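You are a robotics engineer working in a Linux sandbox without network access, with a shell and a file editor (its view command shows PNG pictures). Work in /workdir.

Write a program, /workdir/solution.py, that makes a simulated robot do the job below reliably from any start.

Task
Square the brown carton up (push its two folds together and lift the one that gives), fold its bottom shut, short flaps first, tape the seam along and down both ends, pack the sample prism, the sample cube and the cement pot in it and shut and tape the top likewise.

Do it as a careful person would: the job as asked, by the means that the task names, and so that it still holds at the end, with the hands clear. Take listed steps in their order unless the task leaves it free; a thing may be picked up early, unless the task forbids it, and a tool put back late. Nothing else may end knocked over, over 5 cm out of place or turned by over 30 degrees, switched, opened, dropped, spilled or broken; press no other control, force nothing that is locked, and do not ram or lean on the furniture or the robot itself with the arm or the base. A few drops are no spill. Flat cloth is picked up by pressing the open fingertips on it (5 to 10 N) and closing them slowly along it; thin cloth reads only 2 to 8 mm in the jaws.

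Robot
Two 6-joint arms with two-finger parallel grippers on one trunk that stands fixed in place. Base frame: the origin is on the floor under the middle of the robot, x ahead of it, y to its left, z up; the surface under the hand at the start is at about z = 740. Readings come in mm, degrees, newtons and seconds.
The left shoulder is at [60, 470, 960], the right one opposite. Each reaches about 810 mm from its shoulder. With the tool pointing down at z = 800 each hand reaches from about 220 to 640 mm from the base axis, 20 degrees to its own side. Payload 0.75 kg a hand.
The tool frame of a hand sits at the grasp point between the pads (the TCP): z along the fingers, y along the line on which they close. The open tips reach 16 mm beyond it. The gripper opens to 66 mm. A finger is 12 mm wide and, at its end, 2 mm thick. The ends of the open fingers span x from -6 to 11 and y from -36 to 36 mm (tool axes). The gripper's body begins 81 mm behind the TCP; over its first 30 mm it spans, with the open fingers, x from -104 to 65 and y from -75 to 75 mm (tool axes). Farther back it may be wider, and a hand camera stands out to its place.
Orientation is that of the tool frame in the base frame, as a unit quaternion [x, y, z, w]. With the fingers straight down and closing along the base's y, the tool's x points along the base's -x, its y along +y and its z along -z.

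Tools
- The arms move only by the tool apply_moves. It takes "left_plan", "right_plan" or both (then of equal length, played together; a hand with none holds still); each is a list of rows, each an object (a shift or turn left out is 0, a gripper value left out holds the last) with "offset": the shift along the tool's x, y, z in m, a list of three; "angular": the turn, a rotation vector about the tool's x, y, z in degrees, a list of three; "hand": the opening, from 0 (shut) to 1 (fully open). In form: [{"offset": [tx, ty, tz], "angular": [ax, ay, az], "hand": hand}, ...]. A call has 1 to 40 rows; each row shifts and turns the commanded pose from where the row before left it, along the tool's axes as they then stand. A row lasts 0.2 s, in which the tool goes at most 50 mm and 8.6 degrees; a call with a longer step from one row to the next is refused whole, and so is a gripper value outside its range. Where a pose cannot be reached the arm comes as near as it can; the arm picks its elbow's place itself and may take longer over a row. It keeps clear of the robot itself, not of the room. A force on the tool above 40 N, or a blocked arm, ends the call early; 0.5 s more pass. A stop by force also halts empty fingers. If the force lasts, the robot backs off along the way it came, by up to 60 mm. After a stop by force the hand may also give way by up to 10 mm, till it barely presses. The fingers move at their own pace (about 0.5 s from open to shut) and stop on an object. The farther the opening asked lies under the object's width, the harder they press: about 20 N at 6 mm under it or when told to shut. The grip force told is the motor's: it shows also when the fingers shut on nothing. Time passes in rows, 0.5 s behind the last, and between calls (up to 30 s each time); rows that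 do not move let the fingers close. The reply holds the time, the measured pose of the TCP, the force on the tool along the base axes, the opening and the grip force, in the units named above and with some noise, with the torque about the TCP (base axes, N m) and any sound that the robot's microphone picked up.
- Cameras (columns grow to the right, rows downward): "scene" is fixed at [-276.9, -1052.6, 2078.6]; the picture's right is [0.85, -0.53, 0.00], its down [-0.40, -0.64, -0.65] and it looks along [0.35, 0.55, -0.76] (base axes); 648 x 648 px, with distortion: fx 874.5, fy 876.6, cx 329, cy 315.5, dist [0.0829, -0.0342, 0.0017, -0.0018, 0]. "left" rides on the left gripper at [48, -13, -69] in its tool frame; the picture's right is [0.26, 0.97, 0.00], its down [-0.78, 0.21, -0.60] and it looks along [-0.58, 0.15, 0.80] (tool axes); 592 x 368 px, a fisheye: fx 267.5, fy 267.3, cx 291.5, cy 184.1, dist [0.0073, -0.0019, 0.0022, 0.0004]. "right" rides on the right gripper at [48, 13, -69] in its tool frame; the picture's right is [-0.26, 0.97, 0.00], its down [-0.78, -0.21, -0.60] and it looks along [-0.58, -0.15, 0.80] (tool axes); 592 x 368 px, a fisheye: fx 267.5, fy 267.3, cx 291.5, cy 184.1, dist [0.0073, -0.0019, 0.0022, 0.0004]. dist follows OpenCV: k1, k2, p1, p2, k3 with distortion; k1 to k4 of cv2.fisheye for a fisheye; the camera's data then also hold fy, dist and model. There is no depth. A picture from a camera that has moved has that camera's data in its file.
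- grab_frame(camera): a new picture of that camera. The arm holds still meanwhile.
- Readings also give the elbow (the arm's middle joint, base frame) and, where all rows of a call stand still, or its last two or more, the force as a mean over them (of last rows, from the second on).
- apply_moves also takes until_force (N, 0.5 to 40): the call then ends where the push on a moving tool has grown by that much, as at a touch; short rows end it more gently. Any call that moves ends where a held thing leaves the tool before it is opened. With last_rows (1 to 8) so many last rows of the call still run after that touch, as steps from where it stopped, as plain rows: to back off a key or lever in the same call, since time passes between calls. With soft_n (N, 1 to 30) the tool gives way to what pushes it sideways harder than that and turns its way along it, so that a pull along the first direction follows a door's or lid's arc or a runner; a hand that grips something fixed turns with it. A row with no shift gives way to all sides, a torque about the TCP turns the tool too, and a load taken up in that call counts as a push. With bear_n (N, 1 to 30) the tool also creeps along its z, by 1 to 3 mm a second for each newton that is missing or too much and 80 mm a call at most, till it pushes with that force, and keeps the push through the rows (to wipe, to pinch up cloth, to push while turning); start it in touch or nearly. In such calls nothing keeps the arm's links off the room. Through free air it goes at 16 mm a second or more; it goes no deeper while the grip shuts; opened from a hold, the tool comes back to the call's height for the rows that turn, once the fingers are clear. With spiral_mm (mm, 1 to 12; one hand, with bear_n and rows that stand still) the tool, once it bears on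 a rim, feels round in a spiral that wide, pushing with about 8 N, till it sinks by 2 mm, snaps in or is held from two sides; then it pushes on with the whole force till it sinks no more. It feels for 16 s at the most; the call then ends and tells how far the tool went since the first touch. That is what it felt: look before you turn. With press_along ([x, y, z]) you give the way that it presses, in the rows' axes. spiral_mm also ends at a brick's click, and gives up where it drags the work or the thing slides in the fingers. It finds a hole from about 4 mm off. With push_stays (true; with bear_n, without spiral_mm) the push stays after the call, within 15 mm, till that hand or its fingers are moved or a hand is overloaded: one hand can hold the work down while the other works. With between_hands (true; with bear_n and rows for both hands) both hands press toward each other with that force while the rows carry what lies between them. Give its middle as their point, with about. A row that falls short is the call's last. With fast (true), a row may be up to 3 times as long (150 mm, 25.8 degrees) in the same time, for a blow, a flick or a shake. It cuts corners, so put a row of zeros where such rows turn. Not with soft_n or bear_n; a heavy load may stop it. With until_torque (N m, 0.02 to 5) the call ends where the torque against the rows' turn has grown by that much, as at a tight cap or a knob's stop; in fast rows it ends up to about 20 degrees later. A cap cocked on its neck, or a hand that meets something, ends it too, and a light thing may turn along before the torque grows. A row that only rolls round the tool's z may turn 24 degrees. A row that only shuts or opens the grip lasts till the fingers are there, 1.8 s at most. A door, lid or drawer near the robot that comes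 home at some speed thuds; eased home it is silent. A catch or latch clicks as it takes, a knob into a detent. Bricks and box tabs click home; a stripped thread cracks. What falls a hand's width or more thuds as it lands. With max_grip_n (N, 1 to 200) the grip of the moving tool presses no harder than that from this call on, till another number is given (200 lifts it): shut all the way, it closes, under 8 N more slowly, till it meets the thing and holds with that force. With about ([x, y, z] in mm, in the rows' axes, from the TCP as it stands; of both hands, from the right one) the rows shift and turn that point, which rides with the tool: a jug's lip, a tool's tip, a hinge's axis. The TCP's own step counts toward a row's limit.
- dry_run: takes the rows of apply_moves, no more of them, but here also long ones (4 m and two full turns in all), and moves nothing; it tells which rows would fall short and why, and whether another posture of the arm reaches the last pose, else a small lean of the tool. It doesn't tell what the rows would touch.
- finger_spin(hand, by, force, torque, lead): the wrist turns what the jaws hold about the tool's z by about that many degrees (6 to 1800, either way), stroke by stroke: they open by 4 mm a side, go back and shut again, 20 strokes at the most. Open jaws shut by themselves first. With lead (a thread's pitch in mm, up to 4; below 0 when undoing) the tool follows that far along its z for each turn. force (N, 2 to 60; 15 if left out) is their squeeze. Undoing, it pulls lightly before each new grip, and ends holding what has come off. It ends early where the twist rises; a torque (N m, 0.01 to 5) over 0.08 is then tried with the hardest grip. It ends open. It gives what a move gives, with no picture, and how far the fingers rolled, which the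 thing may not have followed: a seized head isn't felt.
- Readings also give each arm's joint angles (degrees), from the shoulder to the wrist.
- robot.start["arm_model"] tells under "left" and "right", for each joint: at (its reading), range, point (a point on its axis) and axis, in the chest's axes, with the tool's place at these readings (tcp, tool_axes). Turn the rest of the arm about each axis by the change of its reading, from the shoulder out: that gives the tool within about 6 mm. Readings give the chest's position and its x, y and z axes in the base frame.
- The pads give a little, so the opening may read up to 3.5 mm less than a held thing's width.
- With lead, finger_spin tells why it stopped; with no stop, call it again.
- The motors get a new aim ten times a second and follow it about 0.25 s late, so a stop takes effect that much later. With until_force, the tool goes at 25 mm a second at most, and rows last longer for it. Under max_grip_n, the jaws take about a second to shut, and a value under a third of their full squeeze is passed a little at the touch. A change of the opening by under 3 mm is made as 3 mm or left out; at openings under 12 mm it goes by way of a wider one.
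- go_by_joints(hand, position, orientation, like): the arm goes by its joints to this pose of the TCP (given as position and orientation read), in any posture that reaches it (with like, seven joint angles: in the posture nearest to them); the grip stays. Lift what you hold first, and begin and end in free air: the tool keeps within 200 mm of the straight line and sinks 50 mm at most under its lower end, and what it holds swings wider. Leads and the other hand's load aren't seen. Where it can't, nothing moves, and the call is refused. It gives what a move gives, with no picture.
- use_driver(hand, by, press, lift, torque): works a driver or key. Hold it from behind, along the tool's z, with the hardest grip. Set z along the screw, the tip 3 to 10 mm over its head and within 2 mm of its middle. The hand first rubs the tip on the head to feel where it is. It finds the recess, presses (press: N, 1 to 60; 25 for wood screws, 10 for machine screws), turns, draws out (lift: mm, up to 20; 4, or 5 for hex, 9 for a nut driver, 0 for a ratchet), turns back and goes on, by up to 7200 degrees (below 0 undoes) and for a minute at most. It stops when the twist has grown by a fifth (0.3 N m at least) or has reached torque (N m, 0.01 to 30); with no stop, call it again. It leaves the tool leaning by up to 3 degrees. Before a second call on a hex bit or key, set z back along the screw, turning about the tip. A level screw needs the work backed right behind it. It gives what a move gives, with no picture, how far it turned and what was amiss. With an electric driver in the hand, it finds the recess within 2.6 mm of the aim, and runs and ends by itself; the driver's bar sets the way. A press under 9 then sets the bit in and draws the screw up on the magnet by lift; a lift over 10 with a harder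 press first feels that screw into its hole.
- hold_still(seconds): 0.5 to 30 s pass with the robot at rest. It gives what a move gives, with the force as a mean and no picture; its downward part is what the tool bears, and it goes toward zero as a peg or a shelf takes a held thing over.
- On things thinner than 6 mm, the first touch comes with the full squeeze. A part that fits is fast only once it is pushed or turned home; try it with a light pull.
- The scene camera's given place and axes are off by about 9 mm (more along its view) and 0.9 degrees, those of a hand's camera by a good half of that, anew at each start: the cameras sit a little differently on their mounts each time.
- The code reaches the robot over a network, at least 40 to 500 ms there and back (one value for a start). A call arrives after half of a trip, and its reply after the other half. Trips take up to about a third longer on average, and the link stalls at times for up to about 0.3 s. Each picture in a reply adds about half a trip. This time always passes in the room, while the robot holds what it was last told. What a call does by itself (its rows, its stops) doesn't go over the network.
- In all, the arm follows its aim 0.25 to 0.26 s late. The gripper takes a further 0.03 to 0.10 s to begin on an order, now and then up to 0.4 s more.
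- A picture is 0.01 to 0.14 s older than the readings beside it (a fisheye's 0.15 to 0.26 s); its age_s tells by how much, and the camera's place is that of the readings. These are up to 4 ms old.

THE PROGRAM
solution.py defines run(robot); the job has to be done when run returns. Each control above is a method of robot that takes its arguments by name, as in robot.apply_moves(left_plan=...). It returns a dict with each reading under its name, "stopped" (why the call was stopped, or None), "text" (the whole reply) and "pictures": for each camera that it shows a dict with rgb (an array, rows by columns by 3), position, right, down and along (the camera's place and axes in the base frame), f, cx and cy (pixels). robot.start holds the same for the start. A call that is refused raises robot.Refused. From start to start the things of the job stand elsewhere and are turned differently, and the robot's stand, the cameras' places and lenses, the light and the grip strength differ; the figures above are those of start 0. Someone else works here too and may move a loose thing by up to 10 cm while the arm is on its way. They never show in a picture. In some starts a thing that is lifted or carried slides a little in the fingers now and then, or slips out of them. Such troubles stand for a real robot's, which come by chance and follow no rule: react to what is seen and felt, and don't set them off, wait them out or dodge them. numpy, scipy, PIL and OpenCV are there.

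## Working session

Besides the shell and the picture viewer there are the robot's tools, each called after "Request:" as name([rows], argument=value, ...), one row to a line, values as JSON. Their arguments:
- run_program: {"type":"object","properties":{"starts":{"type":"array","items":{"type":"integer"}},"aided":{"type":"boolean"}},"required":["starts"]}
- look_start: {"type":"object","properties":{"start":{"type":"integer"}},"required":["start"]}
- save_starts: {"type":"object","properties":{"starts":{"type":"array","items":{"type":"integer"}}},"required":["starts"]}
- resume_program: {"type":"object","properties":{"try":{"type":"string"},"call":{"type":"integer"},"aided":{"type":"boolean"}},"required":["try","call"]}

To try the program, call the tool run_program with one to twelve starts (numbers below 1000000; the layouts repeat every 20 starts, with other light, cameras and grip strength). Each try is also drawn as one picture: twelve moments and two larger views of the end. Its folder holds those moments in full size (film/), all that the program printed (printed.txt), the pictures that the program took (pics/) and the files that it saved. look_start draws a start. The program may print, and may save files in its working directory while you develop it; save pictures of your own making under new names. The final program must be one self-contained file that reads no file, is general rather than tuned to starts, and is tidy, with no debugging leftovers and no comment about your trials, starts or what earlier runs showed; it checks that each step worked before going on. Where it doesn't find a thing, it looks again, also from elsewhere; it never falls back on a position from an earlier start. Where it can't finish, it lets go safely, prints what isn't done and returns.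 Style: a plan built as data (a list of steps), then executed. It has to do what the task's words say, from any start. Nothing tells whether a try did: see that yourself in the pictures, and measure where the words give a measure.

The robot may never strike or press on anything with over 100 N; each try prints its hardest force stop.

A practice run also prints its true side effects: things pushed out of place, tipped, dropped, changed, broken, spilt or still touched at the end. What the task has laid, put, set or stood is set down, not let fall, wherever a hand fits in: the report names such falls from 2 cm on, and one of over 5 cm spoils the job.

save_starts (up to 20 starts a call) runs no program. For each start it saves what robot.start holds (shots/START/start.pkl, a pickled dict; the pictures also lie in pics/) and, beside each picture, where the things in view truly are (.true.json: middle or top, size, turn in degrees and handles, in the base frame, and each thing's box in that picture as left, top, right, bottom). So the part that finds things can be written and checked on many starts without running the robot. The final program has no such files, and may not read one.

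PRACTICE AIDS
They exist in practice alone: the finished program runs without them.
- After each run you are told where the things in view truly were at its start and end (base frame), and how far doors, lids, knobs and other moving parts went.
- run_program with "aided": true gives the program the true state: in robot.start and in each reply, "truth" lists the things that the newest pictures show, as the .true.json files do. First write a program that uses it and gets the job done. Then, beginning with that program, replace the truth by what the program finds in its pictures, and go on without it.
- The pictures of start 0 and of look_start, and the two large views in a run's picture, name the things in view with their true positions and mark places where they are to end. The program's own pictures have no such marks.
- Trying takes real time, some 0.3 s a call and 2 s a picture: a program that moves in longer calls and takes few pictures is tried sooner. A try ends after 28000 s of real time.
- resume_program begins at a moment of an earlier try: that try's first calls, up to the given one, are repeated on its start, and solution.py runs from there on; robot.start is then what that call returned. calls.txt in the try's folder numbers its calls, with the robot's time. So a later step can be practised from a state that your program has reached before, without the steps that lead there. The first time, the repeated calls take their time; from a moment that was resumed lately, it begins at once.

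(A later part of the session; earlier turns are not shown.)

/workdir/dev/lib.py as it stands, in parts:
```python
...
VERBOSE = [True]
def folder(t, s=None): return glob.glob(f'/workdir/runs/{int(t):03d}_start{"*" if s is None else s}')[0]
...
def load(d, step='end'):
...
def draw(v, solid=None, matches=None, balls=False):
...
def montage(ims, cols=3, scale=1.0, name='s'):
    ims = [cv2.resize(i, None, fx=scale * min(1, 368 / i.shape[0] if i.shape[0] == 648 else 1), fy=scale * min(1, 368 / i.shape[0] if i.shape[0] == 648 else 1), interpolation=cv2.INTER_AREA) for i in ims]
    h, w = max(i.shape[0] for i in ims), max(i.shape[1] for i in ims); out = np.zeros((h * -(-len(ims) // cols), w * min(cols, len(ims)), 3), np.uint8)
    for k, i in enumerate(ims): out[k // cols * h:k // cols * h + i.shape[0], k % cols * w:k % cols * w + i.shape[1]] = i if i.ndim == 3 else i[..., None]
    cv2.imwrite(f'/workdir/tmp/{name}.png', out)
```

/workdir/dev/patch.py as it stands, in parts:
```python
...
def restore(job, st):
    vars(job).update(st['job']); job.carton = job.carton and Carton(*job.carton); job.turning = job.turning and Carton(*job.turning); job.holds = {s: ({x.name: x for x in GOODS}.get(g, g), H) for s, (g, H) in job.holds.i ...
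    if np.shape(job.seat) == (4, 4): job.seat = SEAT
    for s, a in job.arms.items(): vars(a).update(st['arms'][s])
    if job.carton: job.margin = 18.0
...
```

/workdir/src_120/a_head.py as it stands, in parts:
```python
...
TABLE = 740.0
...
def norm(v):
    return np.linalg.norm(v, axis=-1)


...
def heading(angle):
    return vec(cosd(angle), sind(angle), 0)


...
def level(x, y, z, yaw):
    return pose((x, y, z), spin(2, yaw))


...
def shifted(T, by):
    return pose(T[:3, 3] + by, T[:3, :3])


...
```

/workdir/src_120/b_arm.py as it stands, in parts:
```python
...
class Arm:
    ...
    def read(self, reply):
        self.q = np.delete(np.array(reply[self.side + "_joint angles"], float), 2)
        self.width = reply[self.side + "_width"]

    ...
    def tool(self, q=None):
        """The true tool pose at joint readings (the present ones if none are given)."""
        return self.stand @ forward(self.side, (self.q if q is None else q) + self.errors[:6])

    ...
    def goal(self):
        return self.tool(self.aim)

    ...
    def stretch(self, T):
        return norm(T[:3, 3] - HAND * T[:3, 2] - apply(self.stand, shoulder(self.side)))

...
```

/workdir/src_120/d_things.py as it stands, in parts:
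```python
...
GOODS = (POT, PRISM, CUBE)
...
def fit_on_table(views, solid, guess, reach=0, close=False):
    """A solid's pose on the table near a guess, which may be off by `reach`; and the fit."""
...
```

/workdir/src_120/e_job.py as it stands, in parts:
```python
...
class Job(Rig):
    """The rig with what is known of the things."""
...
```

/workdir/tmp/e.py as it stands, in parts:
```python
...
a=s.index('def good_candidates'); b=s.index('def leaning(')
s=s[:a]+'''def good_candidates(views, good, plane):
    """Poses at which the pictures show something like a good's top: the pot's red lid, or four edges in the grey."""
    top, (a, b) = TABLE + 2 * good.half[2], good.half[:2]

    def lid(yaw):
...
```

```bash
cd /workdir && cat > tmp/t.py <<'E'
exec(open('/workdir/dev/lib.py').read())
np.set_printoptions(suppress=True,precision=1,linewidth=200)
d=folder(120,99); D=pickle.load(open(d+'/dev.pkl','rb'))
for v in D['views']:
    if 195<v['n']<290: print(v['n'],v['camera'],v.get('q'),v['tools']['left'][:3,3])
for i,s in enumerate(D['states']):
    if s[0]=='make room':
        job=Job(NoRobot); restore(job,pickle.loads(s[2])); a=job.left; print(s[1],a.q,a.aim,a.tool()[:3,3],a.goal[:3,3], a.load)
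print(job.left.errors)
E
python3 tmp/t.py; sed -n 205,224p runs/120_start99/calls.txt; sed -n 222,231p runs/120_start81/calls.txt
```

```text
198 left [54.1 37.7 76.4  0.5 65.1 31.1] [354.5  61.8 838. ]
203 left [54.1 40.6 78.7  0.6 59.5 31.8] [353.5  62.  801.7]
138 [ -0.1 -20.1  90.    0.1 100.1  -0.1] [  0. -20.  90.   0. 100.   0.] [ 325.1  474.4 1165.6] [ 325.8  474.2 1165.2] (0.0, array([0., 0., 0.]))
216 [31.5 35.3 87.8  0.9 51.5 -1.3] [31.5 35.3 87.9  0.9 51.3 -1.3] [475.  213.2 805.1] [475.1 213.1 804.7] (0.0, array([0., 0., 0.]))
223 [30.5 34.6 81.3  0.7 58.3 -1.6] [30.5 34.6 81.4  0.8 58.3 -1.6] [494.7 212.5 840.7] [494.  212.5 840.2] (0.0, array([0., 0., 0.]))
230 [30.8 37.1 76.9  1.1 60.7 12.9] [30.8 37.1 76.9  1.1 60.7 12.9] [502.5 203.2 839.9] [502.5 203.2 839.9] (0.0, array([0., 0., 0.]))
237 [30.8 37.  77.   1.  60.2 13. ] [30.8 37.  77.   1.  60.1 12.9] [503.9 202.8 840.4] [504.2 202.6 840.4] (0.0, array([0., 0., 0.]))
244 [30.8 37.  77.   1.  60.  13.4] [30.8 37.  77.1  1.1 60.  13.2] [504.5 202.4 840.4] [503.9 202.5 839.9] (0.0, array([0., 0., 0.]))
254 [30.9 40.4 78.5  1.1 56.8 12.4] [31.  40.4 78.5  1.1 56.8 12.4] [498.9 204.1 803.1] [498.5 203.3 803.1] (0.0, array([0., 0., 0.]))
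264 [30.6 40.7 78.5  1.1 57.  12.1] [30.7 40.7 78.5  1.1 56.9 12.1] [499.  207.1 800.4] [498.9 206.2 800.4] (0.0, array([0., 0., 0.]))
[ 0.1  0.1 -0.5 -1.   1.7  0.8 -0.5  0.3 -2.8 -0.3  0.3 -0.   3.5 -1.   1.8  0.3 -0.1 -0.1]
205 299.3 s apply_moves
206 300.6 s apply_moves
207 301.8 s apply_moves
208 303.2 s apply_moves
209 304.4 s apply_moves
210 306.7 s apply_moves
211 309.1 s apply_moves
212 311.9 s apply_moves
213 313.8 s apply_moves
214 315.0 s apply_moves
215 316.9 s apply_moves
216 317.7 s go_by_joints
217 320.3 s hold_still
218 321.4 s apply_moves
219 322.4 s apply_moves
220 323.6 s apply_moves
221 325.5 s apply_moves
222 327.9 s apply_moves
223 328.8 s go_by_joints
224 331.4 s hold_still
222 378.5 s apply_moves
223 379.9 s hold_still
224 380.3 s grab_frame
225 382.2 s go_by_joints
226 384.0 s go_by_joints
227 385.6 s go_by_joints
228 387.2 s go_by_joints
229 388.8 s go_by_joints
230 390.2 s go_by_joints
231 392.2 s apply_moves
```

```bash
cd /workdir && ls runs/120_start99/film runs/120_start99/pics | tail -30 | tr '\n' ' '; python3 - <<'E'
import cv2,glob,numpy as np
f=sorted(glob.glob('/workdir/runs/120_start99/film/*'))
ims=[cv2.resize(cv2.imread(x)[60:380,0:330],None,fx=2,fy=2,interpolation=cv2.INTER_CUBIC) for x in f if 'scene' in x or 1][-4:]
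cv2.imwrite('/workdir/tmp/s.png',np.hstack([i for i in ims if i.shape==ims[0].shape][1:]))
E
```

```text
146_left.json 146_left.png 149_left.json 149_left.png 152_left.json 152_left.png 156_scene.json 156_scene.png 159_right.json 159_right.png 162_right.json 162_right.png 169_left.json 169_left.png 179_left.json 179_left.png 184_left.json 184_left.png 190_left.json 190_left.png 210_left.json 210_left.png 215_left.json 215_left.png 225_left.json 225_left.png 230_left.json 230_left.png 235_left.json 235_left.png 
```

View /workdir/tmp/s.png

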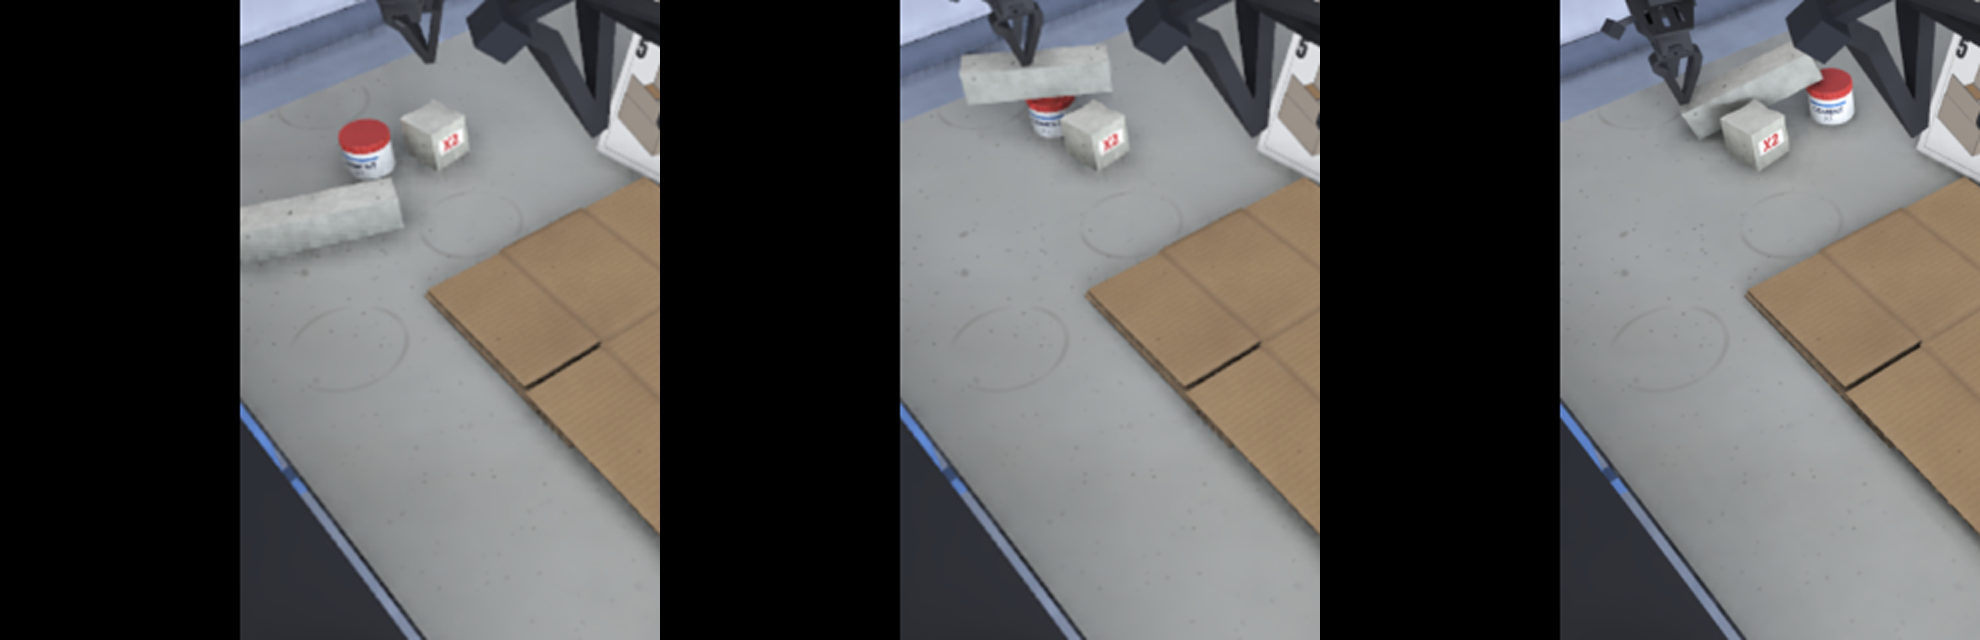

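```bash
cd /workdir && cat > tmp/t.py <<'E'
exec(open('/workdir/dev/lib.py').read())
np.set_printoptions(suppress=True,precision=1,linewidth=200)
job,views=load(folder(120,81),'make room')
vs=[v for v in views if v.n in (224,)]
for v in vs: print(v.n,v.camera,v.q,v.tools['left'][:3,3],v.tools['left'][:3,0],v.tools['left'][:3,2], job.left.stretch(v.tools['left']), v.truth.get('leaflet'))
print(job.unknown['beyond'], pickle.load(open('/workdir/dev/known.pkl','rb'))[1])
montage([draw(v) for v in vs]+[draw(v) for v in views if v.camera=='scene' and v.step=='survey'][:1],2,1.3)
E
python3 tmp/t.py
```

```text
224 left [35.8 60.3 26.3  3.4 90.6  0.6] [536.1 116.8 876.2] [-0.8  0.6 -0. ] [ 0. -0. -1.] 600.1402085503676 {'name': 'leaflet', 'centre': [875.0, -147.0, 873.0], 'size': [420.0, 193.0, 265.0], 'yaw': -89.0, 'tilt': 0, 'foot_top_z': [740.0, 1005.0], 'time': 224}
(array([[   1. ,    0. ,    0. ,  945.1],
       [   0. ,    1. ,    0. , -250. ],
       [   0. ,    0. ,    1. ,  870. ],
       [   0. ,    0. ,    0. ,    1. ]]), array([300., 350., 140.])) {'brown carton': ([403.0, -170.0, 742.0], -65.0), 'sample prism': ([548.0, 182.0, 760.0], 73.0), 'sample cube': ([441.0, 40.0, 765.0], 98.0), 'cement pot': ([378.0, 191.0, 763.0], 21.0), 'blue tape gun': ([520.0, -580.0, 769.0], -8.0), 'edges': (248.0, 356.0), 'leaflet': ([875.0, -147.0, 873.0], -89.0)}
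```

View /workdir/tmp/s.png

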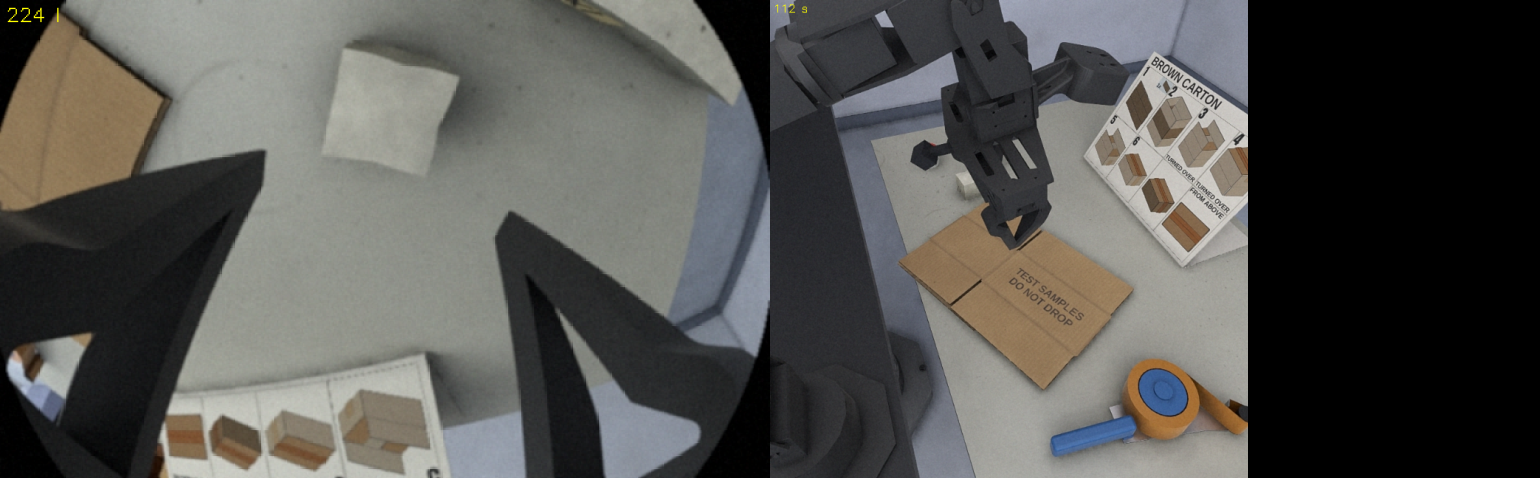

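```bash
cd /workdir && cat > tmp/t.py <<'E'
exec(open('/workdir/dev/lib.py').read())
VERBOSE[0]=False
rng=np.random.default_rng(0); rows=[]
for d in sorted(glob.glob('/workdir/runs/118_*'))+sorted(glob.glob('/workdir/runs/120_*')):
    job,views=load(d)
    scene=[v for v in views if v.camera=='scene' and v.step=='survey'][0]
    for v in [v for v in views if v.step=='make room' and v.camera=='left' and 800<v.tools['left'][2,3]<900]+[scene]:
        for g in GOODS:
            t=v.truth.get(g.name)
            if not t or t['time']!=v.n or t['tilt'] not in (0,90,180): continue
            P=level(*t['centre'][:2],TABLE,t['yaw'])
            dist=norm(P[:2,3]-v.tools['left'][:2,3])
            if v is not scene and not 60<dist<220: continue
            _,f=fit_on_table([v],g.solid,P,14,close=True)
            Q=shifted(P,rng.uniform(50,100)*heading(rng.uniform(0,360)))
            _,h=fit_on_table([v],g.solid,Q,14,close=True)
            rows.append((v is scene,GOODS.index(g),f.count,f.share,h.count,h.share))
R=np.array(rows,float); np.set_printoptions(suppress=True,precision=2,linewidth=200)
for s in (0,1):
  for g in range(3):
    r=R[(R[:,0]==s)&(R[:,1]==g)]; a=r[r[:,2]>=14]; b=r[r[:,4]>=14]
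    print('scene' if s else 'left',GOODS[g].name,len(r),len(a),'there',np.percentile(a[:,3],[0,5,20,50]),'gone',np.percentile(b[:,5],[50,80,95,100]))
E
time python3 tmp/t.py
```

```text
Traceback (most recent call last):
  File "/workdir/tmp/t.py", line 22, in <module>
    print('scene' if s else 'left',GOODS[g].name,len(r),len(a),'there',np.percentile(a[:,3],[0,5,20,50]),'gone',np.percentile(b[:,5],[50,80,95,100]))
                                                                                                                ~~~~~~~~~~~~~^^^^^^^^^^^^^^^^^^^^^^^
IndexError: index -1 is out of bounds for axis 0 with size 0

real	1m25.275s
user	1m20.197s
sys	0m2.417s
```

```bash
cd /workdir && grep -n "^def fit" -A36 src/c_vision.py | cut -c1-170; grep -n "^def sweep" -A22 src/c_vision.py | cut -c1-170; grep -n "^Fit\|^def merit" -A3 src/c_vision.py
```

```text
215:def fit(views, shape, sigma, reaches=(9, 6, 4, 3), step=8, slack=0):
216-    """The parameters x that lay shape(x) on the pictures' edges, and the share of its outline that then fits.
217-
218-    In close pictures, `slack` millimetres count as one pixel."""
219-    x, sigma = np.zeros(len(sigma)), np.asarray(sigma, float)
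220-    centres = shape(x).frames[:, :3, 3]
221-    scales = [np.clip(slack * view.focal[0] / np.percentile(norm(centres - view.T[:3, 3]), 25), 1, 3) for view in views]
222-
223-    def misses(x):
224-        solid = shape(x)
225-        return np.concatenate([((view.project(solid.points(m.box, m.local)) - m.uv) * m.normal).sum(1) / scale
226-                               for view, m, scale in zip(views, matches, scales)])
227-
228-    for reach in reaches:
229-        matches, sought = zip(*(match_edges(view, shape(x), round(reach * scale), step) for view, scale in zip(views, scales)))
230-        x = robust_fit(misses, x, sigma, max(1.0, reach / 3))
231-    count = int((np.abs(misses(x)) < 1.6).sum())
232-    return Fit(x, count / max(sum(sought), 1), count, matches)
233-
234-
235-def merit(found, least):
236-    """By how many outline points a fit is better than one of the least share that counts."""
237-    return found.count * (1 - least / max(found.share, 0.01))
238-
239-
240-class TopView:
241-    """Pictures laid flat on a level plane: rows run along x, columns along y."""
242-
243-    def __init__(self, x_range, y_range, cell):
244-        self.cell, self.xs, self.ys = cell, np.arange(*x_range, cell), np.arange(*y_range, cell)
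245-
246-    def lay(self, view, name, z):
247-        """A tint on the plane at height z, and where the view really shows that plane."""
248-        points = np.stack(np.meshgrid(self.xs, self.ys, [z], indexing="ij"), -1)[:, :, 0]
249-        uv = view.project(points)
250-        coarse = view.sees(points[::3, ::3]).repeat(3, 0).repeat(3, 1)[:len(self.xs), :len(self.ys)]
251-        return view.sample(name, uv), coarse & view.framed(uv) & (view.sample("light", uv) > 0.25)
200:def sweep(views, solid, moves, spacing=0):
201-    """Of many rigid moves of a solid, `spacing` apart, the number of the one that lays its outline best on the pictures."""
202-    score = np.zeros(len(moves))
203-    for view in views:
204-        width = max(3.5, 0.8 * spacing * view.focal[0] / norm(solid.frames[:, :3, 3].mean(0) - view.T[:3, 3]))
205-        line = outline_in(view, solid)
206-        line = pick(line, slice(None, None, 1 + len(line.box) // 90))
207-        uv = view.project(apply(moves, solid.points(line.box, line.local)))
208-        score += np.clip(steps_across(view, solid, line, uv, width), -0.05, 0.13).sum(1)
209-    return np.argmax(score)
210-
211-
212-Fit = namedtuple("Fit", "x share count matches")
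213-
214-
215-def fit(views, shape, sigma, reaches=(9, 6, 4, 3), step=8, slack=0):
216-    """The parameters x that lay shape(x) on the pictures' edges, and the share of its outline that then fits.
217-
218-    In close pictures, `slack` millimetres count as one pixel."""
219-    x, sigma = np.zeros(len(sigma)), np.asarray(sigma, float)
220-    centres = shape(x).frames[:, :3, 3]
221-    scales = [np.clip(slack * view.focal[0] / np.percentile(norm(centres - view.T[:3, 3]), 25), 1, 3) for view in views]
222-
212:Fit = namedtuple("Fit", "x share count matches")
213-
214-
215-def fit(views, shape, sigma, reaches=(9, 6, 4, 3), step=8, slack=0):
--
235:def merit(found, least):
236-    """By how many outline points a fit is better than one of the least share that counts."""
237-    return found.count * (1 - least / max(found.share, 0.01))
238-
```

```bash
cd /workdir; cat src/f_goods.py
```

```text
# --------------------------------------------------------------------------------------- goods

LIFT_REACH = {PRISM.name: 520, CUBE.name: 610, POT.name: 630}   # from the left shoulder
PAD_POINT = vec(2, 0, 0)


def reach_of(place):
    return norm(place[..., :2, 3] - shoulder("left")[:2])


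def inward(place):
    """The level direction from a place toward the left shoulder."""
    return unit((shoulder("left") - place[:3, 3]) * (1, 1, 0))


def footprint(good, place):
    """Points round a good's foot, for one pose or many."""
    a, b = good.half[:2]
    if good is POT:
        return apply(place, [a * heading(angle) for angle in range(0, 360, 30)])
    return apply(place, [(u, v, 0) for u in np.linspace(-a, a, int(a / 12) + 1) for v in (-b, 0, b)])


def room_from(boxes, points):
    """How far each set of points stays from all the boxes."""
    return np.min([box_distance(*box, points).min(-1) for box in boxes] + [np.full(points.shape[:-2], 1e3)], 0)


def other_things(job, good):
    return [box for name, box in job.obstacles().items() if name in ("carton", "gun", *job.places) and name != good.name]


def pull_of(good, place):
    """The shift that brings a good near enough to be lifted."""
    excess = reach_of(place) - LIFT_REACH[good.name]
    return inward(place) * (excess + 20) * (excess > 0)


def lane_of(good, place):
    """Boxes that cover a good's way as it is pulled in."""
    return [good.solid.bounds(shifted(place, t * pull_of(good, place))) for t in np.linspace(0, 1, 8)]


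def working_room(job):
    """Boxes on the table that the carton and the hands at its ends will need."""
    x = job.spot("upright")[0, 3]
    boxes = [(pose((x, 100, TABLE)), vec(62, 125, 50)), (pose((x, -200, TABLE)), vec(190, 285, 50))]
    return boxes + [Carton(base).bounds for base in sheet_path(job)]


def free_spot(job, good, place, avoid):
    """The spot nearest to a place at which a good can be set down and taken again, outside boxes to avoid if there is any."""
    turns = range(-90, 90, 15) if good is PRISM else (0,)
    x = grid(range(220, 660, 10), range(60, 400, 10), turns)
    bearing = atand(x[:, 1] - shoulder("left")[1], x[:, 0] - shoulder("left")[0])
    spots = pose(x * (1, 1, 0) + TABLE * Z, spin(2, bearing + x[:, 2]))
    spots = spots[(reach_of(spots) > 290) & (reach_of(spots) < LIFT_REACH[good.name] - 12)]
    points = footprint(good, spots)
    edge = np.minimum(points[..., 0].min(1) - max(job.edges[0], PLATFORM_FRONT + 40), job.edges[1] - points[..., 1].max(1))
    shortfall = 30 * np.maximum(0, 32 - room_from(other_things(job, good), points)) + 30 * np.maximum(0, 18 - edge)
    for weight, boxes in avoid:
        shortfall += weight * np.clip(14 - room_from(boxes, points), 0, 60)
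    return spots[np.argmin(shortfall + 0.1 * norm(spots[:, :3, 3] - place[:3, 3]))]


def grasps_of(job, good, lean):
    """The poses in which the left hand can take a good, each with a rating."""
    place, arm, rated = job.places[good.name], job.left, []
    outward = -inward(place)
    for turn in range(0, 360, {PRISM.name: 180, CUBE.name: 90, POT.name: 30}[good.name]):
        toward, top = heading(yaw_of(place) + turn), place[:3, 3] + (2 * good.half[2] - 4) * Z
        try:
            T = arm.within_reach(lambda angle: pointing(top, toward, 90 - angle, at=PAD_POINT), lean)
        except Trouble:
            continue
        q = arm.joints(T)
        if easy(q) and toward @ outward > -0.35:
            room = job.clearance("left", q, ignore=(good.name, "table", "beyond"))
            rated.append((min(room, 12) + 4 * toward @ outward - 60 * T[2, 2] - 0.008 * gap(T, arm.goal)[1], T))
    return rated


def best_grasp(job, good, lean):
    rated = grasps_of(job, good, lean)
    if not rated:
        raise Trouble(f"the {good.name} is out of reach")
    return max(rated, key=lambda r: r[0])[1]


def look_again(job, good, reach=14, least=0.58):
    """Tells whether the left camera shows a good about where it is thought to lie; if not, searches for it."""
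    before = job.places[good.name]
    place, found = fit_on_table([job.look("left")], good.solid, before, reach, close=True)
    truth_place(good.name, place, found)  #dev
    if found.share > least and found.count >= 14 and gap(before, place)[0] < 0.75 * reach:
        job.places[good.name] = place
        return True
    job.find_goods([good])
    return False


def hover_over(job, good, target):
    """Takes the left hand over target(), a pose that depends on the good's place, till the good is seen to stay."""
    for least in (0.58, 0.5, 0.42, 0.35):
        job.travel("left", shifted(target(), -65 * target()[:3, 2]))
        if look_again(job, good, least=least) and gap(target(), job.left.goal)[1] < 35:
            return target()
    raise Trouble(f"the {good.name} does not stay in its place")


def grasp(job, good, lean=0, reach=np.inf):
    """Closes the left hand on a good that lies within a reach."""
    job.grip("left", 1)
    T = hover_over(job, good, lambda: best_grasp(job, good, lean))
    if reach_of(job.places[good.name]) > reach:
        raise Trouble(f"the {good.name} lies too far out to be lifted")
    trim = job.settle("left", shifted(T, -26 * T[:3, 2]))
    place, found = fit_on_table([job.look("left")], good.solid, job.places[good.name], 14, close=True)
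    truth_place(good.name, place, found)  #dev
    if found.share < 0.35 or (np.abs(apply(inv(job.places[good.name]), place[:3, 3])) > 3 + good.half / 4).any():
        raise Trouble(f"the {good.name} is no longer under the hand")
    job.settle("left", shifted(T, trim))
    job.grip("left", 0)
    if abs(job.grip("left", 0) - 2 * good.half[1] + 2) > 5:
        raise Trouble(f"the hand has missed the {good.name}")


def open_gently(job):
    for opening in np.linspace(job.left.width / 66 + 0.1, 1, 3):
        job.grip("left", min(opening, 1))


def drag_in_jaws(job, good):
    grasp(job, good)
    pull = pull_of(good, job.places[good.name])
    job.shift("left", pull, speed=8)
    open_gently(job)
    job.places[good.name] = shifted(job.places[good.name], pull)
    job.shift("left", -70 * job.left.goal[:3, 2])


def drag_by_top(job, good):
    def on_top(part=0.0, above=0.0):
        place = job.places[good.name]
        pull = pull_of(good, place)
        outward = -inward(place)
        point = place[:3, 3] + (2 * good.half[2] + above) * Z + 10 * outward + part * pull
        return job.left.within_reach(lambda lean: pointing(point, outward, 88 - lean))

    job.grip("left", 0)
    hover_over(job, good, on_top)
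    pull = pull_of(good, job.places[good.name])
    trim = job.settle("left", on_top(0, 8), axes=(1, 1, 0))
    job.move(speed=8, left=(shifted(on_top(), trim), -12 * Z))
    job.move(speed=8, left=[(shifted(on_top(part), trim), 5 * unit(pull) - 12 * Z) for part in np.linspace(0, 1, 6)])
    job.move(speed=8, left=[on_top(1), on_top(1, 70)])
    job.places[good.name] = shifted(job.places[good.name], pull)


def pull_in(job, good):
    """Draws a good that is too far out to be lifted toward the arm: in the jaws if they reach it, else by its top."""
    in_reach = good is not PRISM and any(T[2, 2] < -0.75 for _, T in grasps_of(job, good, 0))
    (drag_in_jaws if in_reach else drag_by_top)(job, good)
    look_again(job, good, 28)


def take(job, good, lean=0):
    """Lifts a good with the left hand."""
    arm = job.left
    grasp(job, good, lean, LIFT_REACH[good.name] + 15)
    hold = inv(arm.tool()) @ job.places.pop(good.name)
    job.holds["left"] = (good, hold)
    centres = apply(hold, [(u, 0, good.half[2]) for u in span(good.half[0] - good.half[1], 30)])
    arm.load, arm.cargo = (good.weight, centres.mean(0)), np.column_stack([centres, [1.3 * good.half[1]] * len(centres)])
    job.shift("left", 80 * Z + 10 * inward(arm.goal), speed=12)
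    truth_hold(job, good)  #dev


def release(job, T):
    """Lowers the left hand to T, where what it holds stands, and lets go gently."""
    arm = job.left
    trim = job.settle("left", shifted(T, 14 * Z))
    job.move(speed=4, left=shifted(T, trim - 2 * Z))
    arm.load = (0.0, NONE)
    job.move(rest=2, left=shifted(T, trim - 2 * Z))
    open_gently(job)
    job.forget_hold("left")


def put_down(job, spot):
    """Carries the held good to a place on the table."""
    good, hold = job.holds["left"]
    log('  aside', good.name, spot[:2, 3], yaw_of(spot))  #dev
    targets = [spot @ pose(NONE, spin(2, turn)) @ inv(hold) for turn in range(0, 360, 180 if good is PRISM else 90)]
    outward = -inward(spot)
    T = min(targets, key=lambda T: T[:3, 0] @ outward)
    T = job.left.within_reach(lambda lean: turned(T, np.cross(outward, Z), lean, spot[:3, 3]))
    job.travel("left", shifted(T, 80 * Z))
    release(job, T)
    job.places[good.name] = level(*(T @ hold)[:2, 3], TABLE, yaw_of(T @ hold))
    job.shift("left", -70 * T[:3, 2])
    look_again(job, good)


def arrange(job, goods, needed):
    """Brings goods within lifting reach, and all goods out of the needed boxes as far as there is room."""
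    put_at, settled = {}, set()
    for _ in range(14):
        lying = [good for good in GOODS if good.name in job.places]
        far = [good for good in lying if pull_of(good, job.places[good.name]).any()]
        lanes = {good.name: lane_of(good, job.places[good.name]) for good in far}

        def within(boxes, good, margin):
            return room_from(boxes, footprint(good, job.places[good.name])) < margin

        def lanes_but(good):
            return [box for name, lane in lanes.items() if name != good.name for box in lane]

        wanted = [good for good in far if good.name in [g.name for g in goods] or within(needed, good, 0)]
        free = [good for good in far if not any(within(lanes[good.name], other, 8) for other in lying if other is not good)]
        near = [good for good in lying if good.name not in {*lanes, *settled}]
        blocking = [good for good in near if wanted and within(lanes_but(good), good, 8)]
        in_the_way = [good for good in near if within(needed, good, 0)]
        if wanted and free:
            pull_in(job, free[0])
        elif blocking or in_the_way:
            good = max(blocking or in_the_way, key=lambda g: g.half[0])
            spot = free_spot(job, good, job.places[good.name], [(10, lanes_but(good)), (2, needed)])
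            if good.name in put_at and gap(spot, put_at[good.name])[0] < 15:
                settled.add(good.name)
                continue
            take(job, good)
            put_down(job, spot)
            put_at[good.name] = spot
        elif wanted:
            pull_in(job, min(wanted, key=lambda g: reach_of(job.places[g.name])))
        else:
            return
    raise Trouble("the goods cannot be brought out of the way")


def make_room(job):
    arrange(job, GOODS, working_room(job))
    job.go_home("left")


# Where each good goes: along and across the carton, and the hand's lean along and across it.
BERTHS = {PRISM.name: (-34, 44.5, 0, 24), CUBE.name: (14, -6, 10, 0), POT.name: (-48, -4, 0, 0)}
FLOOR = TABLE + 2 * BOARD


def pack(job, good):
    """Sets a good down in the carton; the prism by the far wall, which takes a hand that leans."""
    along, across, lean, tilt = BERTHS[good.name]
    if good.name in job.packed:
        return

    def inside(above, part=1.0):
        base = job.carton.base

        def hand(angle):
            T = turned(pointing(NONE, base[:3, 0], 90 - angle), base[:3, 0], tilt, NONE)
            lowest = footprint(good, T @ hold)[:, 2].min()
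            middle = apply(T @ hold, good.half[2] * Z)
            return shifted(T, (apply(base, part * vec(along, across, 0)) - middle) * (1, 1, 0) + (FLOOR + above - lowest) * Z)

        return job.left.within_reach(hand, lean)

    arrange(job, [good], [])
    take(job, good, lean)
    T, hold = job.left.goal, job.holds["left"][1]
    job.travel("left", shifted(T, (1010 - T[2, 3]) * Z + inward(T) * max(0, reach_of(T) - 490)))
    job.approach_at_spot(lambda _: {"left": inside(225, 0.65)}, None)
    job.move(speed=15, left=[inside(160, 0.65), inside(105), inside(40)])
    T = inside(0)
    release(job, T)
    job.move(speed=12, left=[shifted(T, -38 * T[:3, 2]), inside(95, 0.8), inside(215, 0.65)])
    berth = level(*apply(T @ hold, good.half[2] * Z)[:2], FLOOR, yaw_of(T @ hold))
    view = job.look_at("left", berth[:3, 3], apply(job.carton.base, (-30, -10, 290)))
    top = apply(berth, grid(span(0.6, 0.2), span(0.6, 0.2), (2,)) * good.half)
    uv = view.project(top[view.sees(top)])
    shown = view.sample("red", uv) > 0.08 if good is POT else view.sample("brown", uv) < 0.075
    truth_place(good.name, berth); log('   shown', len(uv), np.mean(shown), np.median(view.sample("brown", uv)), np.median(view.sample("red", uv)))  #dev
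    if shown.sum() < 0.6 * len(uv):
        raise Trouble(f"the {good.name} is not seen at its place in the carton")
    job.packed[good.name] = inv(job.carton.base) @ berth
```

```bash
cd /workdir; cat src/z_plan.py; cat src/e_job.py
```

```text
# ---------------------------------------------------------------------------------------- plan

# After trouble in a step the robot regroups and goes on from the step named as `again`, or from the same one.
# A step that finds its work done passes.
Step = namedtuple("Step", "name action arguments again", defaults=((), None))
PLAN = [
    Step("calibrate", calibrate),
    Step("survey", survey),
    Step("make room", make_room),
    Step("open", open_carton),
    Step("square", square_up, again="open"),
    Step("stand", stand_bottom_up, again="open"),
    Step("centre bottom", centre_carton),
    Step("shut bottom", shut_bottom, again="centre bottom"),
    Step("take gun", take_gun, again="centre bottom"),
    Step("tape bottom", tape_seam, again="centre bottom"),
    Step("gun back", put_gun_back),
    Step("check bottom", check_tape, again="centre bottom"),
    Step("turn upright", turn_upright),
    Step("centre top", centre_carton),
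    Step("pack prism", pack, (PRISM,), again="centre top"),
    Step("pack cube", pack, (CUBE,), again="centre top"),
    Step("pack pot", pack, (POT,), again="centre top"),
    Step("shut top", shut_top, again="centre top"),
    Step("take gun again", take_gun, again="centre top"),
    Step("tape top", tape_seam, again="centre top"),
    Step("gun back again", put_gun_back),
    Step("check top", check_tape, again="centre top"),
    Step("hands clear", Job.go_home),
]
TRIES = 8
FAULTS = (Trouble, ValueError, ArithmeticError, LookupError)


def withdraw(job, side):
    """Draws a hand back from whatever it is at, and up."""
    arm = job.arms[side]
    with suppress(Trouble):
        job.move(speed=5, **{side: arm.goal})
    if side not in job.holds and arm.width > 5:
        job.grip(side, 1)
    for _ in range(3):
        back, up = -45 * arm.goal[:3, 2], 60 * Z
        ways = ((up, up / 2 + back), (up,), (back,)) if back[2] > 20 else ((back, up), (back,), (up,))
        for steps in ways if job.clearance(side, arm.aim) < 20 else ():
            with suppress(Trouble):
                job.shift(side, *steps, speed=12)
                break


def let_go(job):
    """Sets down what the hands still hold and takes them out of the way, but for one that holds the seam."""
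    job.call("hold_still", seconds=2)
    for side in [side for side in job.holds if job.arms[side].width < 10]:
        job.forget_hold(side)
    log('  let go', job.pressing, job.carton and apply(inv(job.carton.frame), job.left.tip))  #dev
    if job.pressing and abs(apply(inv(job.carton.frame), job.left.tip)[2] - TOP) > 9:
        job.pressing = False
        job.relax("left")
    free = SIDES[job.pressing:]
    for side in free:
        withdraw(job, side)
    if "left" in job.holds:
        good, hold = job.holds["left"]
        put_down(job, free_spot(job, good, job.left.goal @ hold, [(2, working_room(job))]))
    if "right" in job.holds:
        lay_gun_down(job)
    job.go_home(*free)


def regroup(job):
    """Frees the hands after trouble, and finds again what may have moved."""
    let_go(job)
    if job.gun_home is None:
        return
    if job.pressing:
        with suppress(Trouble):
            job.look_round_carton(("right",))
    else:
        find_carton(job)
        lost = [good for good in GOODS if good.name not in job.places and good.name not in job.packed]
        if lost:
            job.find_goods(lost)


def run(robot):
    job, troubles, names = Job(robot), Counter(), [step.name for step in PLAN]
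    number, done, upset = 0, 0, False
    while number < len(PLAN) and max(troubles.values(), default=0) < TRIES:
        step = PLAN[number]
        if skip_step(job, number, step): number += 1; continue  #dev
        try:
            if upset:
                regroup(job)
                upset = False
            step.action(job, *step.arguments)
            number += 1
            done = max(done, number)
        except FAULTS as trouble:
            log('TROUBLE', trouble if isinstance(trouble, Trouble) else traceback.format_exc())  #dev
            print(f"{step.name}: {trouble}")
            troubles[step.name] += 1
            if step.again and not upset:
                number = names.index(step.again)
            upset = True
    if number < len(PLAN):
        job.pressing = False
        with suppress(*FAULTS):
            let_go(job)
        print("not done:", "; ".join(names[done:]))
# ------------------------------------------------------------------------------ what is known

GOODS_PLANE = TopView((190, 760), (-200, 440), 3)
# Where the cameras look for the goods and for the gun, and from above where.
GOODS_OUTLOOKS = (((320, 20), (300, 50)), ((310, 230), (290, 240)), ((530, 240), (480, 260)),
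                  ((560, 50), (470, 120)), ((430, 140), (390, 170)))
GUN_OUTLOOKS = (((450, -560), (400, -500)), ((450, -620), (400, -700)))
FALLEN_GUN_OUTLOOKS = (((260, -470), (400, -560)), ((340, -330), (350, -480)))


class Job(Rig):
    """The rig with what is known of the things."""

    def __init__(self, robot):
        super().__init__(robot)
        self.left, self.right = self.arms.values()
        self.unknown = {}                               # regions in which things may stand unseen
        self.edges = None                               # the table's least x and greatest y
        self.carton = None
        self.places = {}                                # of the goods on the table
        self.packed = {}                                # of the goods in the carton, in its base's frame
        self.gun = self.gun_home = None                 # where the gun lies, and where it lay at first
        self.holds = {}                                 # of held things, in the tool frame
        self.seat = None                                # how the held gun sits between the pads
        self.turning = None                             # the other stance that the carton may have while it is turned
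        self.pressing = False                           # whether the left hand holds the long flaps shut

    def obstacles(self):
        boxes = {**super().obstacles(), **self.unknown}
        boxes.update({good.name: good.solid.bounds(self.places[good.name]) for good in GOODS if good.name in self.places})
        if self.carton:
            boxes["carton"] = self.carton.bounds
        if self.gun is not None:
            boxes["gun"] = GUN.bounds(self.gun)
        return boxes

    def forget_hold(self, side):
        arm = self.arms[side]
        arm.load, arm.contact, arm.cargo = (0.0, NONE), FINGERTIP, np.zeros((0, 4))
        del self.holds[side]

    def spot(self, stance):
        """The base pose at which both arms can work on the carton in a stance."""
        x = np.clip(self.edges[0] + 85, 332, 345)
        if stance == "lying":
            gun, half = GUN.bounds(self.gun_home)
            return level(x, np.clip(gun[1, 3] + np.abs(gun[1, :3]) @ half + 355, -140, -70), TABLE, -90)
        return level(x, -130, TABLE, -90) if stance == "bottom up" else level(x - 3, -80, TABLE, -90)

    def tour(self, side, outlooks, attempt, height=1065):
        """Pictures of the table from above; each further attempt looks from other places."""
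        aside = 70 * min(attempt, 1) * heading(100 + 130 * attempt)
        if attempt:
            self.go_home(side)
        views = [self.look("scene")]
        for target, wish in outlooks:
            try:
                views.append(self.look_at(side, vec(*target, TABLE), vec(*wish, height) + aside))
            except Trouble:
                continue
        return views

    def find_goods(self, goods):
        for good in goods:
            self.places.pop(good.name, None)
        self.unknown["low"] = (pose((500, 0, TABLE)), vec(500, 900, 60))
        self.grip("left", 1)
        for attempt, least in enumerate((0.57, 0.51, 0.45)):
            views = self.tour("left", GOODS_OUTLOOKS, attempt)
            self.edges = self.edges or find_table_edges(views)
            for good in goods:
                others = [(other, self.places[other.name]) for other in GOODS if other.name in self.places]
                place = None if good.name in self.places else find_good(views, good, GOODS_PLANE, others, least)
                if place is not None:
                    self.places[good.name] = place
                    truth_place(good.name, place)  #dev
            missing = [good.name for good in goods if good.name not in self.places]
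            if not missing:
                del self.unknown["low"]
                return
        raise Trouble(f"the {' and the '.join(missing)} cannot be found")

    def find_gun(self):
        self.grip("right", 1)
        fallen = self.gun_home is not None
        for attempt in range(3):
            views = self.tour("right", GUN_OUTLOOKS + FALLEN_GUN_OUTLOOKS * fallen, attempt, 1065 + 45 * fallen)
            place = find_gun(views, fallen)
            if place is not None and box_distance(*self.carton.bounds, apply(place, ROLL)) > 0:
                self.gun = place
                truth_place('blue tape gun', place)  #dev
                return
        raise Trouble("the tape gun cannot be found")

    def measure_carton(self, *hands, guesses=None, least=25):
        """Measures the carton with the scene camera and the cameras of hands, as they stand; gives the pictures."""
        views = [self.look(camera) for camera in ("scene",) + hands]
        best, rating, share = None, 0, 0
        for reach in (18, 130):
            for guess in guesses or [self.carton]:
                carton, found = guess.fitted(views, reach)
                truth_carton(carton, found, reach, hands)  #dev
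                expected = not guesses and gap(carton.frame, guess.frame)[0] < 8
                found = found._replace(share=found.share + 0.1 * expected)
                if found.count > least and merit(found, 0.58) > 1.05 * rating:
                    best, rating, share = carton, merit(found, 0.58), found.share
            if share > 0.78:
                break
        if best is None:
            raise Trouble("the carton is not to be seen as expected")
        self.carton = best
        return views

    def glance_at_carton(self, *hands):
        """Measures a carton that a hand holds in its place, if enough of it is in sight."""
        with suppress(Trouble):
            self.measure_carton(*hands, least=55)

    def look_round_carton(self, sides=SIDES, guesses=None):
        """Measures the carton from well above its ends."""
        centre = (guesses or [self.carton])[0].frame[:3, 3]
        for attempt in range(2):
            for side in sides:
                self.face(side, centre, centre + (60 * attempt, -(230 - 70 * attempt) * SIGN[side], 300))
            try:
                return self.measure_carton(*sides, guesses=guesses)
            except Trouble:
                if attempt:
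                    raise

    def approach(self, poses, opening=0, wrist_up=False):
        """Takes hands to poses(carton), and measures the carton from there until it stays as expected."""
        for _ in range(3):
            before, targets = self.carton.frame, poses(self.carton)
            for side, T in targets.items():
                if opening is not None and abs(self.arms[side].width / 66 - opening) > 0.1:
                    self.grip(side, opening)
                self.travel(side, T, wrist_up)
            try:
                self.measure_carton(*targets)
            except Trouble:
                self.look_round_carton(tuple(targets))
                continue
            distance, angle = gap(before, self.carton.frame)
            if distance < 15 and angle < 6:
                return
        raise Trouble("the carton does not stay in its place")

    def carton_centred(self, slack=1.0):
        distance, angle = gap(self.carton.base, self.spot(self.carton.stance))
        return distance < 27 * slack and angle < 10 * slack

    def approach_at_spot(self, poses, opening=0):
        self.approach(poses, opening)
        if not self.carton_centred(1.5):
            raise Trouble("the carton has been moved off its spot")


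def calibrate(job):
    """Finds the flat carton, and by many looks at it the errors of arms and cameras."""
    job.unknown["beyond"] = (pose((650, 0, 870)), vec(200, 900, 140))
    for side, arm in job.arms.items():
        job.swing(side, np.maximum(arm.q - (0, 12, 0, 0, 0, 0), LIMITS[:, 0] + 5))
    job.go_home()
    views = [job.look("scene")]
    for side in SIDES:
        views.append(job.look_at(side, vec(380, -180 - 60 * SIGN[side], TABLE), vec(300, -180 - 150 * SIGN[side], 1180)))
        job.go_home(side)
    sheet = find_sheet(views[:1] * 2 + views)
    far = apply(sheet, grid((-120, 290), (142,), (0,)))[:, 0].max()
    job.unknown = {"beyond": (pose((far + 300, -250, 870)), vec(300, 350, 140)), "low": (pose((500, 0, TABLE)), vec(500, 900, 60))}
    calibration = Calibration(job, sheet)
    for view in views:
        calibration.add(calibration.update(view))
    for side in SIDES:
        sights = 0
        for q in itertools.islice(calibration.postures(side), 18):
            try:
                job.travel(side, q)
            except Trouble:
                continue
            sights += calibration.add(job.look(side))
            if calibration.more_in_sight(views[0]):
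                calibration.add(job.look("scene"))
            if sights == 10:
                break
        job.go_home(side)
        if sights < 6:
            raise Trouble(f"the {side} camera has too few sights of the carton")
    calibration.add(job.look("scene"))
    agreement = calibration.agreement()  #dev
    kept = calibration.weed()
    log('agreement', agreement.min(), agreement.mean(), len(agreement), 'errors', job.left.errors, job.right.errors, calibration.x[36:])  #dev
    if not (kept[0] and kept[-1] and kept.mean() > 0.85):
        raise Trouble("the sights of the carton disagree")
    job.carton, job.margin = Carton(calibration.sheet), 18.0
    truth_carton(job.carton)  #dev


def survey(job):
    job.find_goods(GOODS)
    job.go_home("left")
    job.find_gun()
    job.gun_home = job.gun
    job.go_home("right")
```

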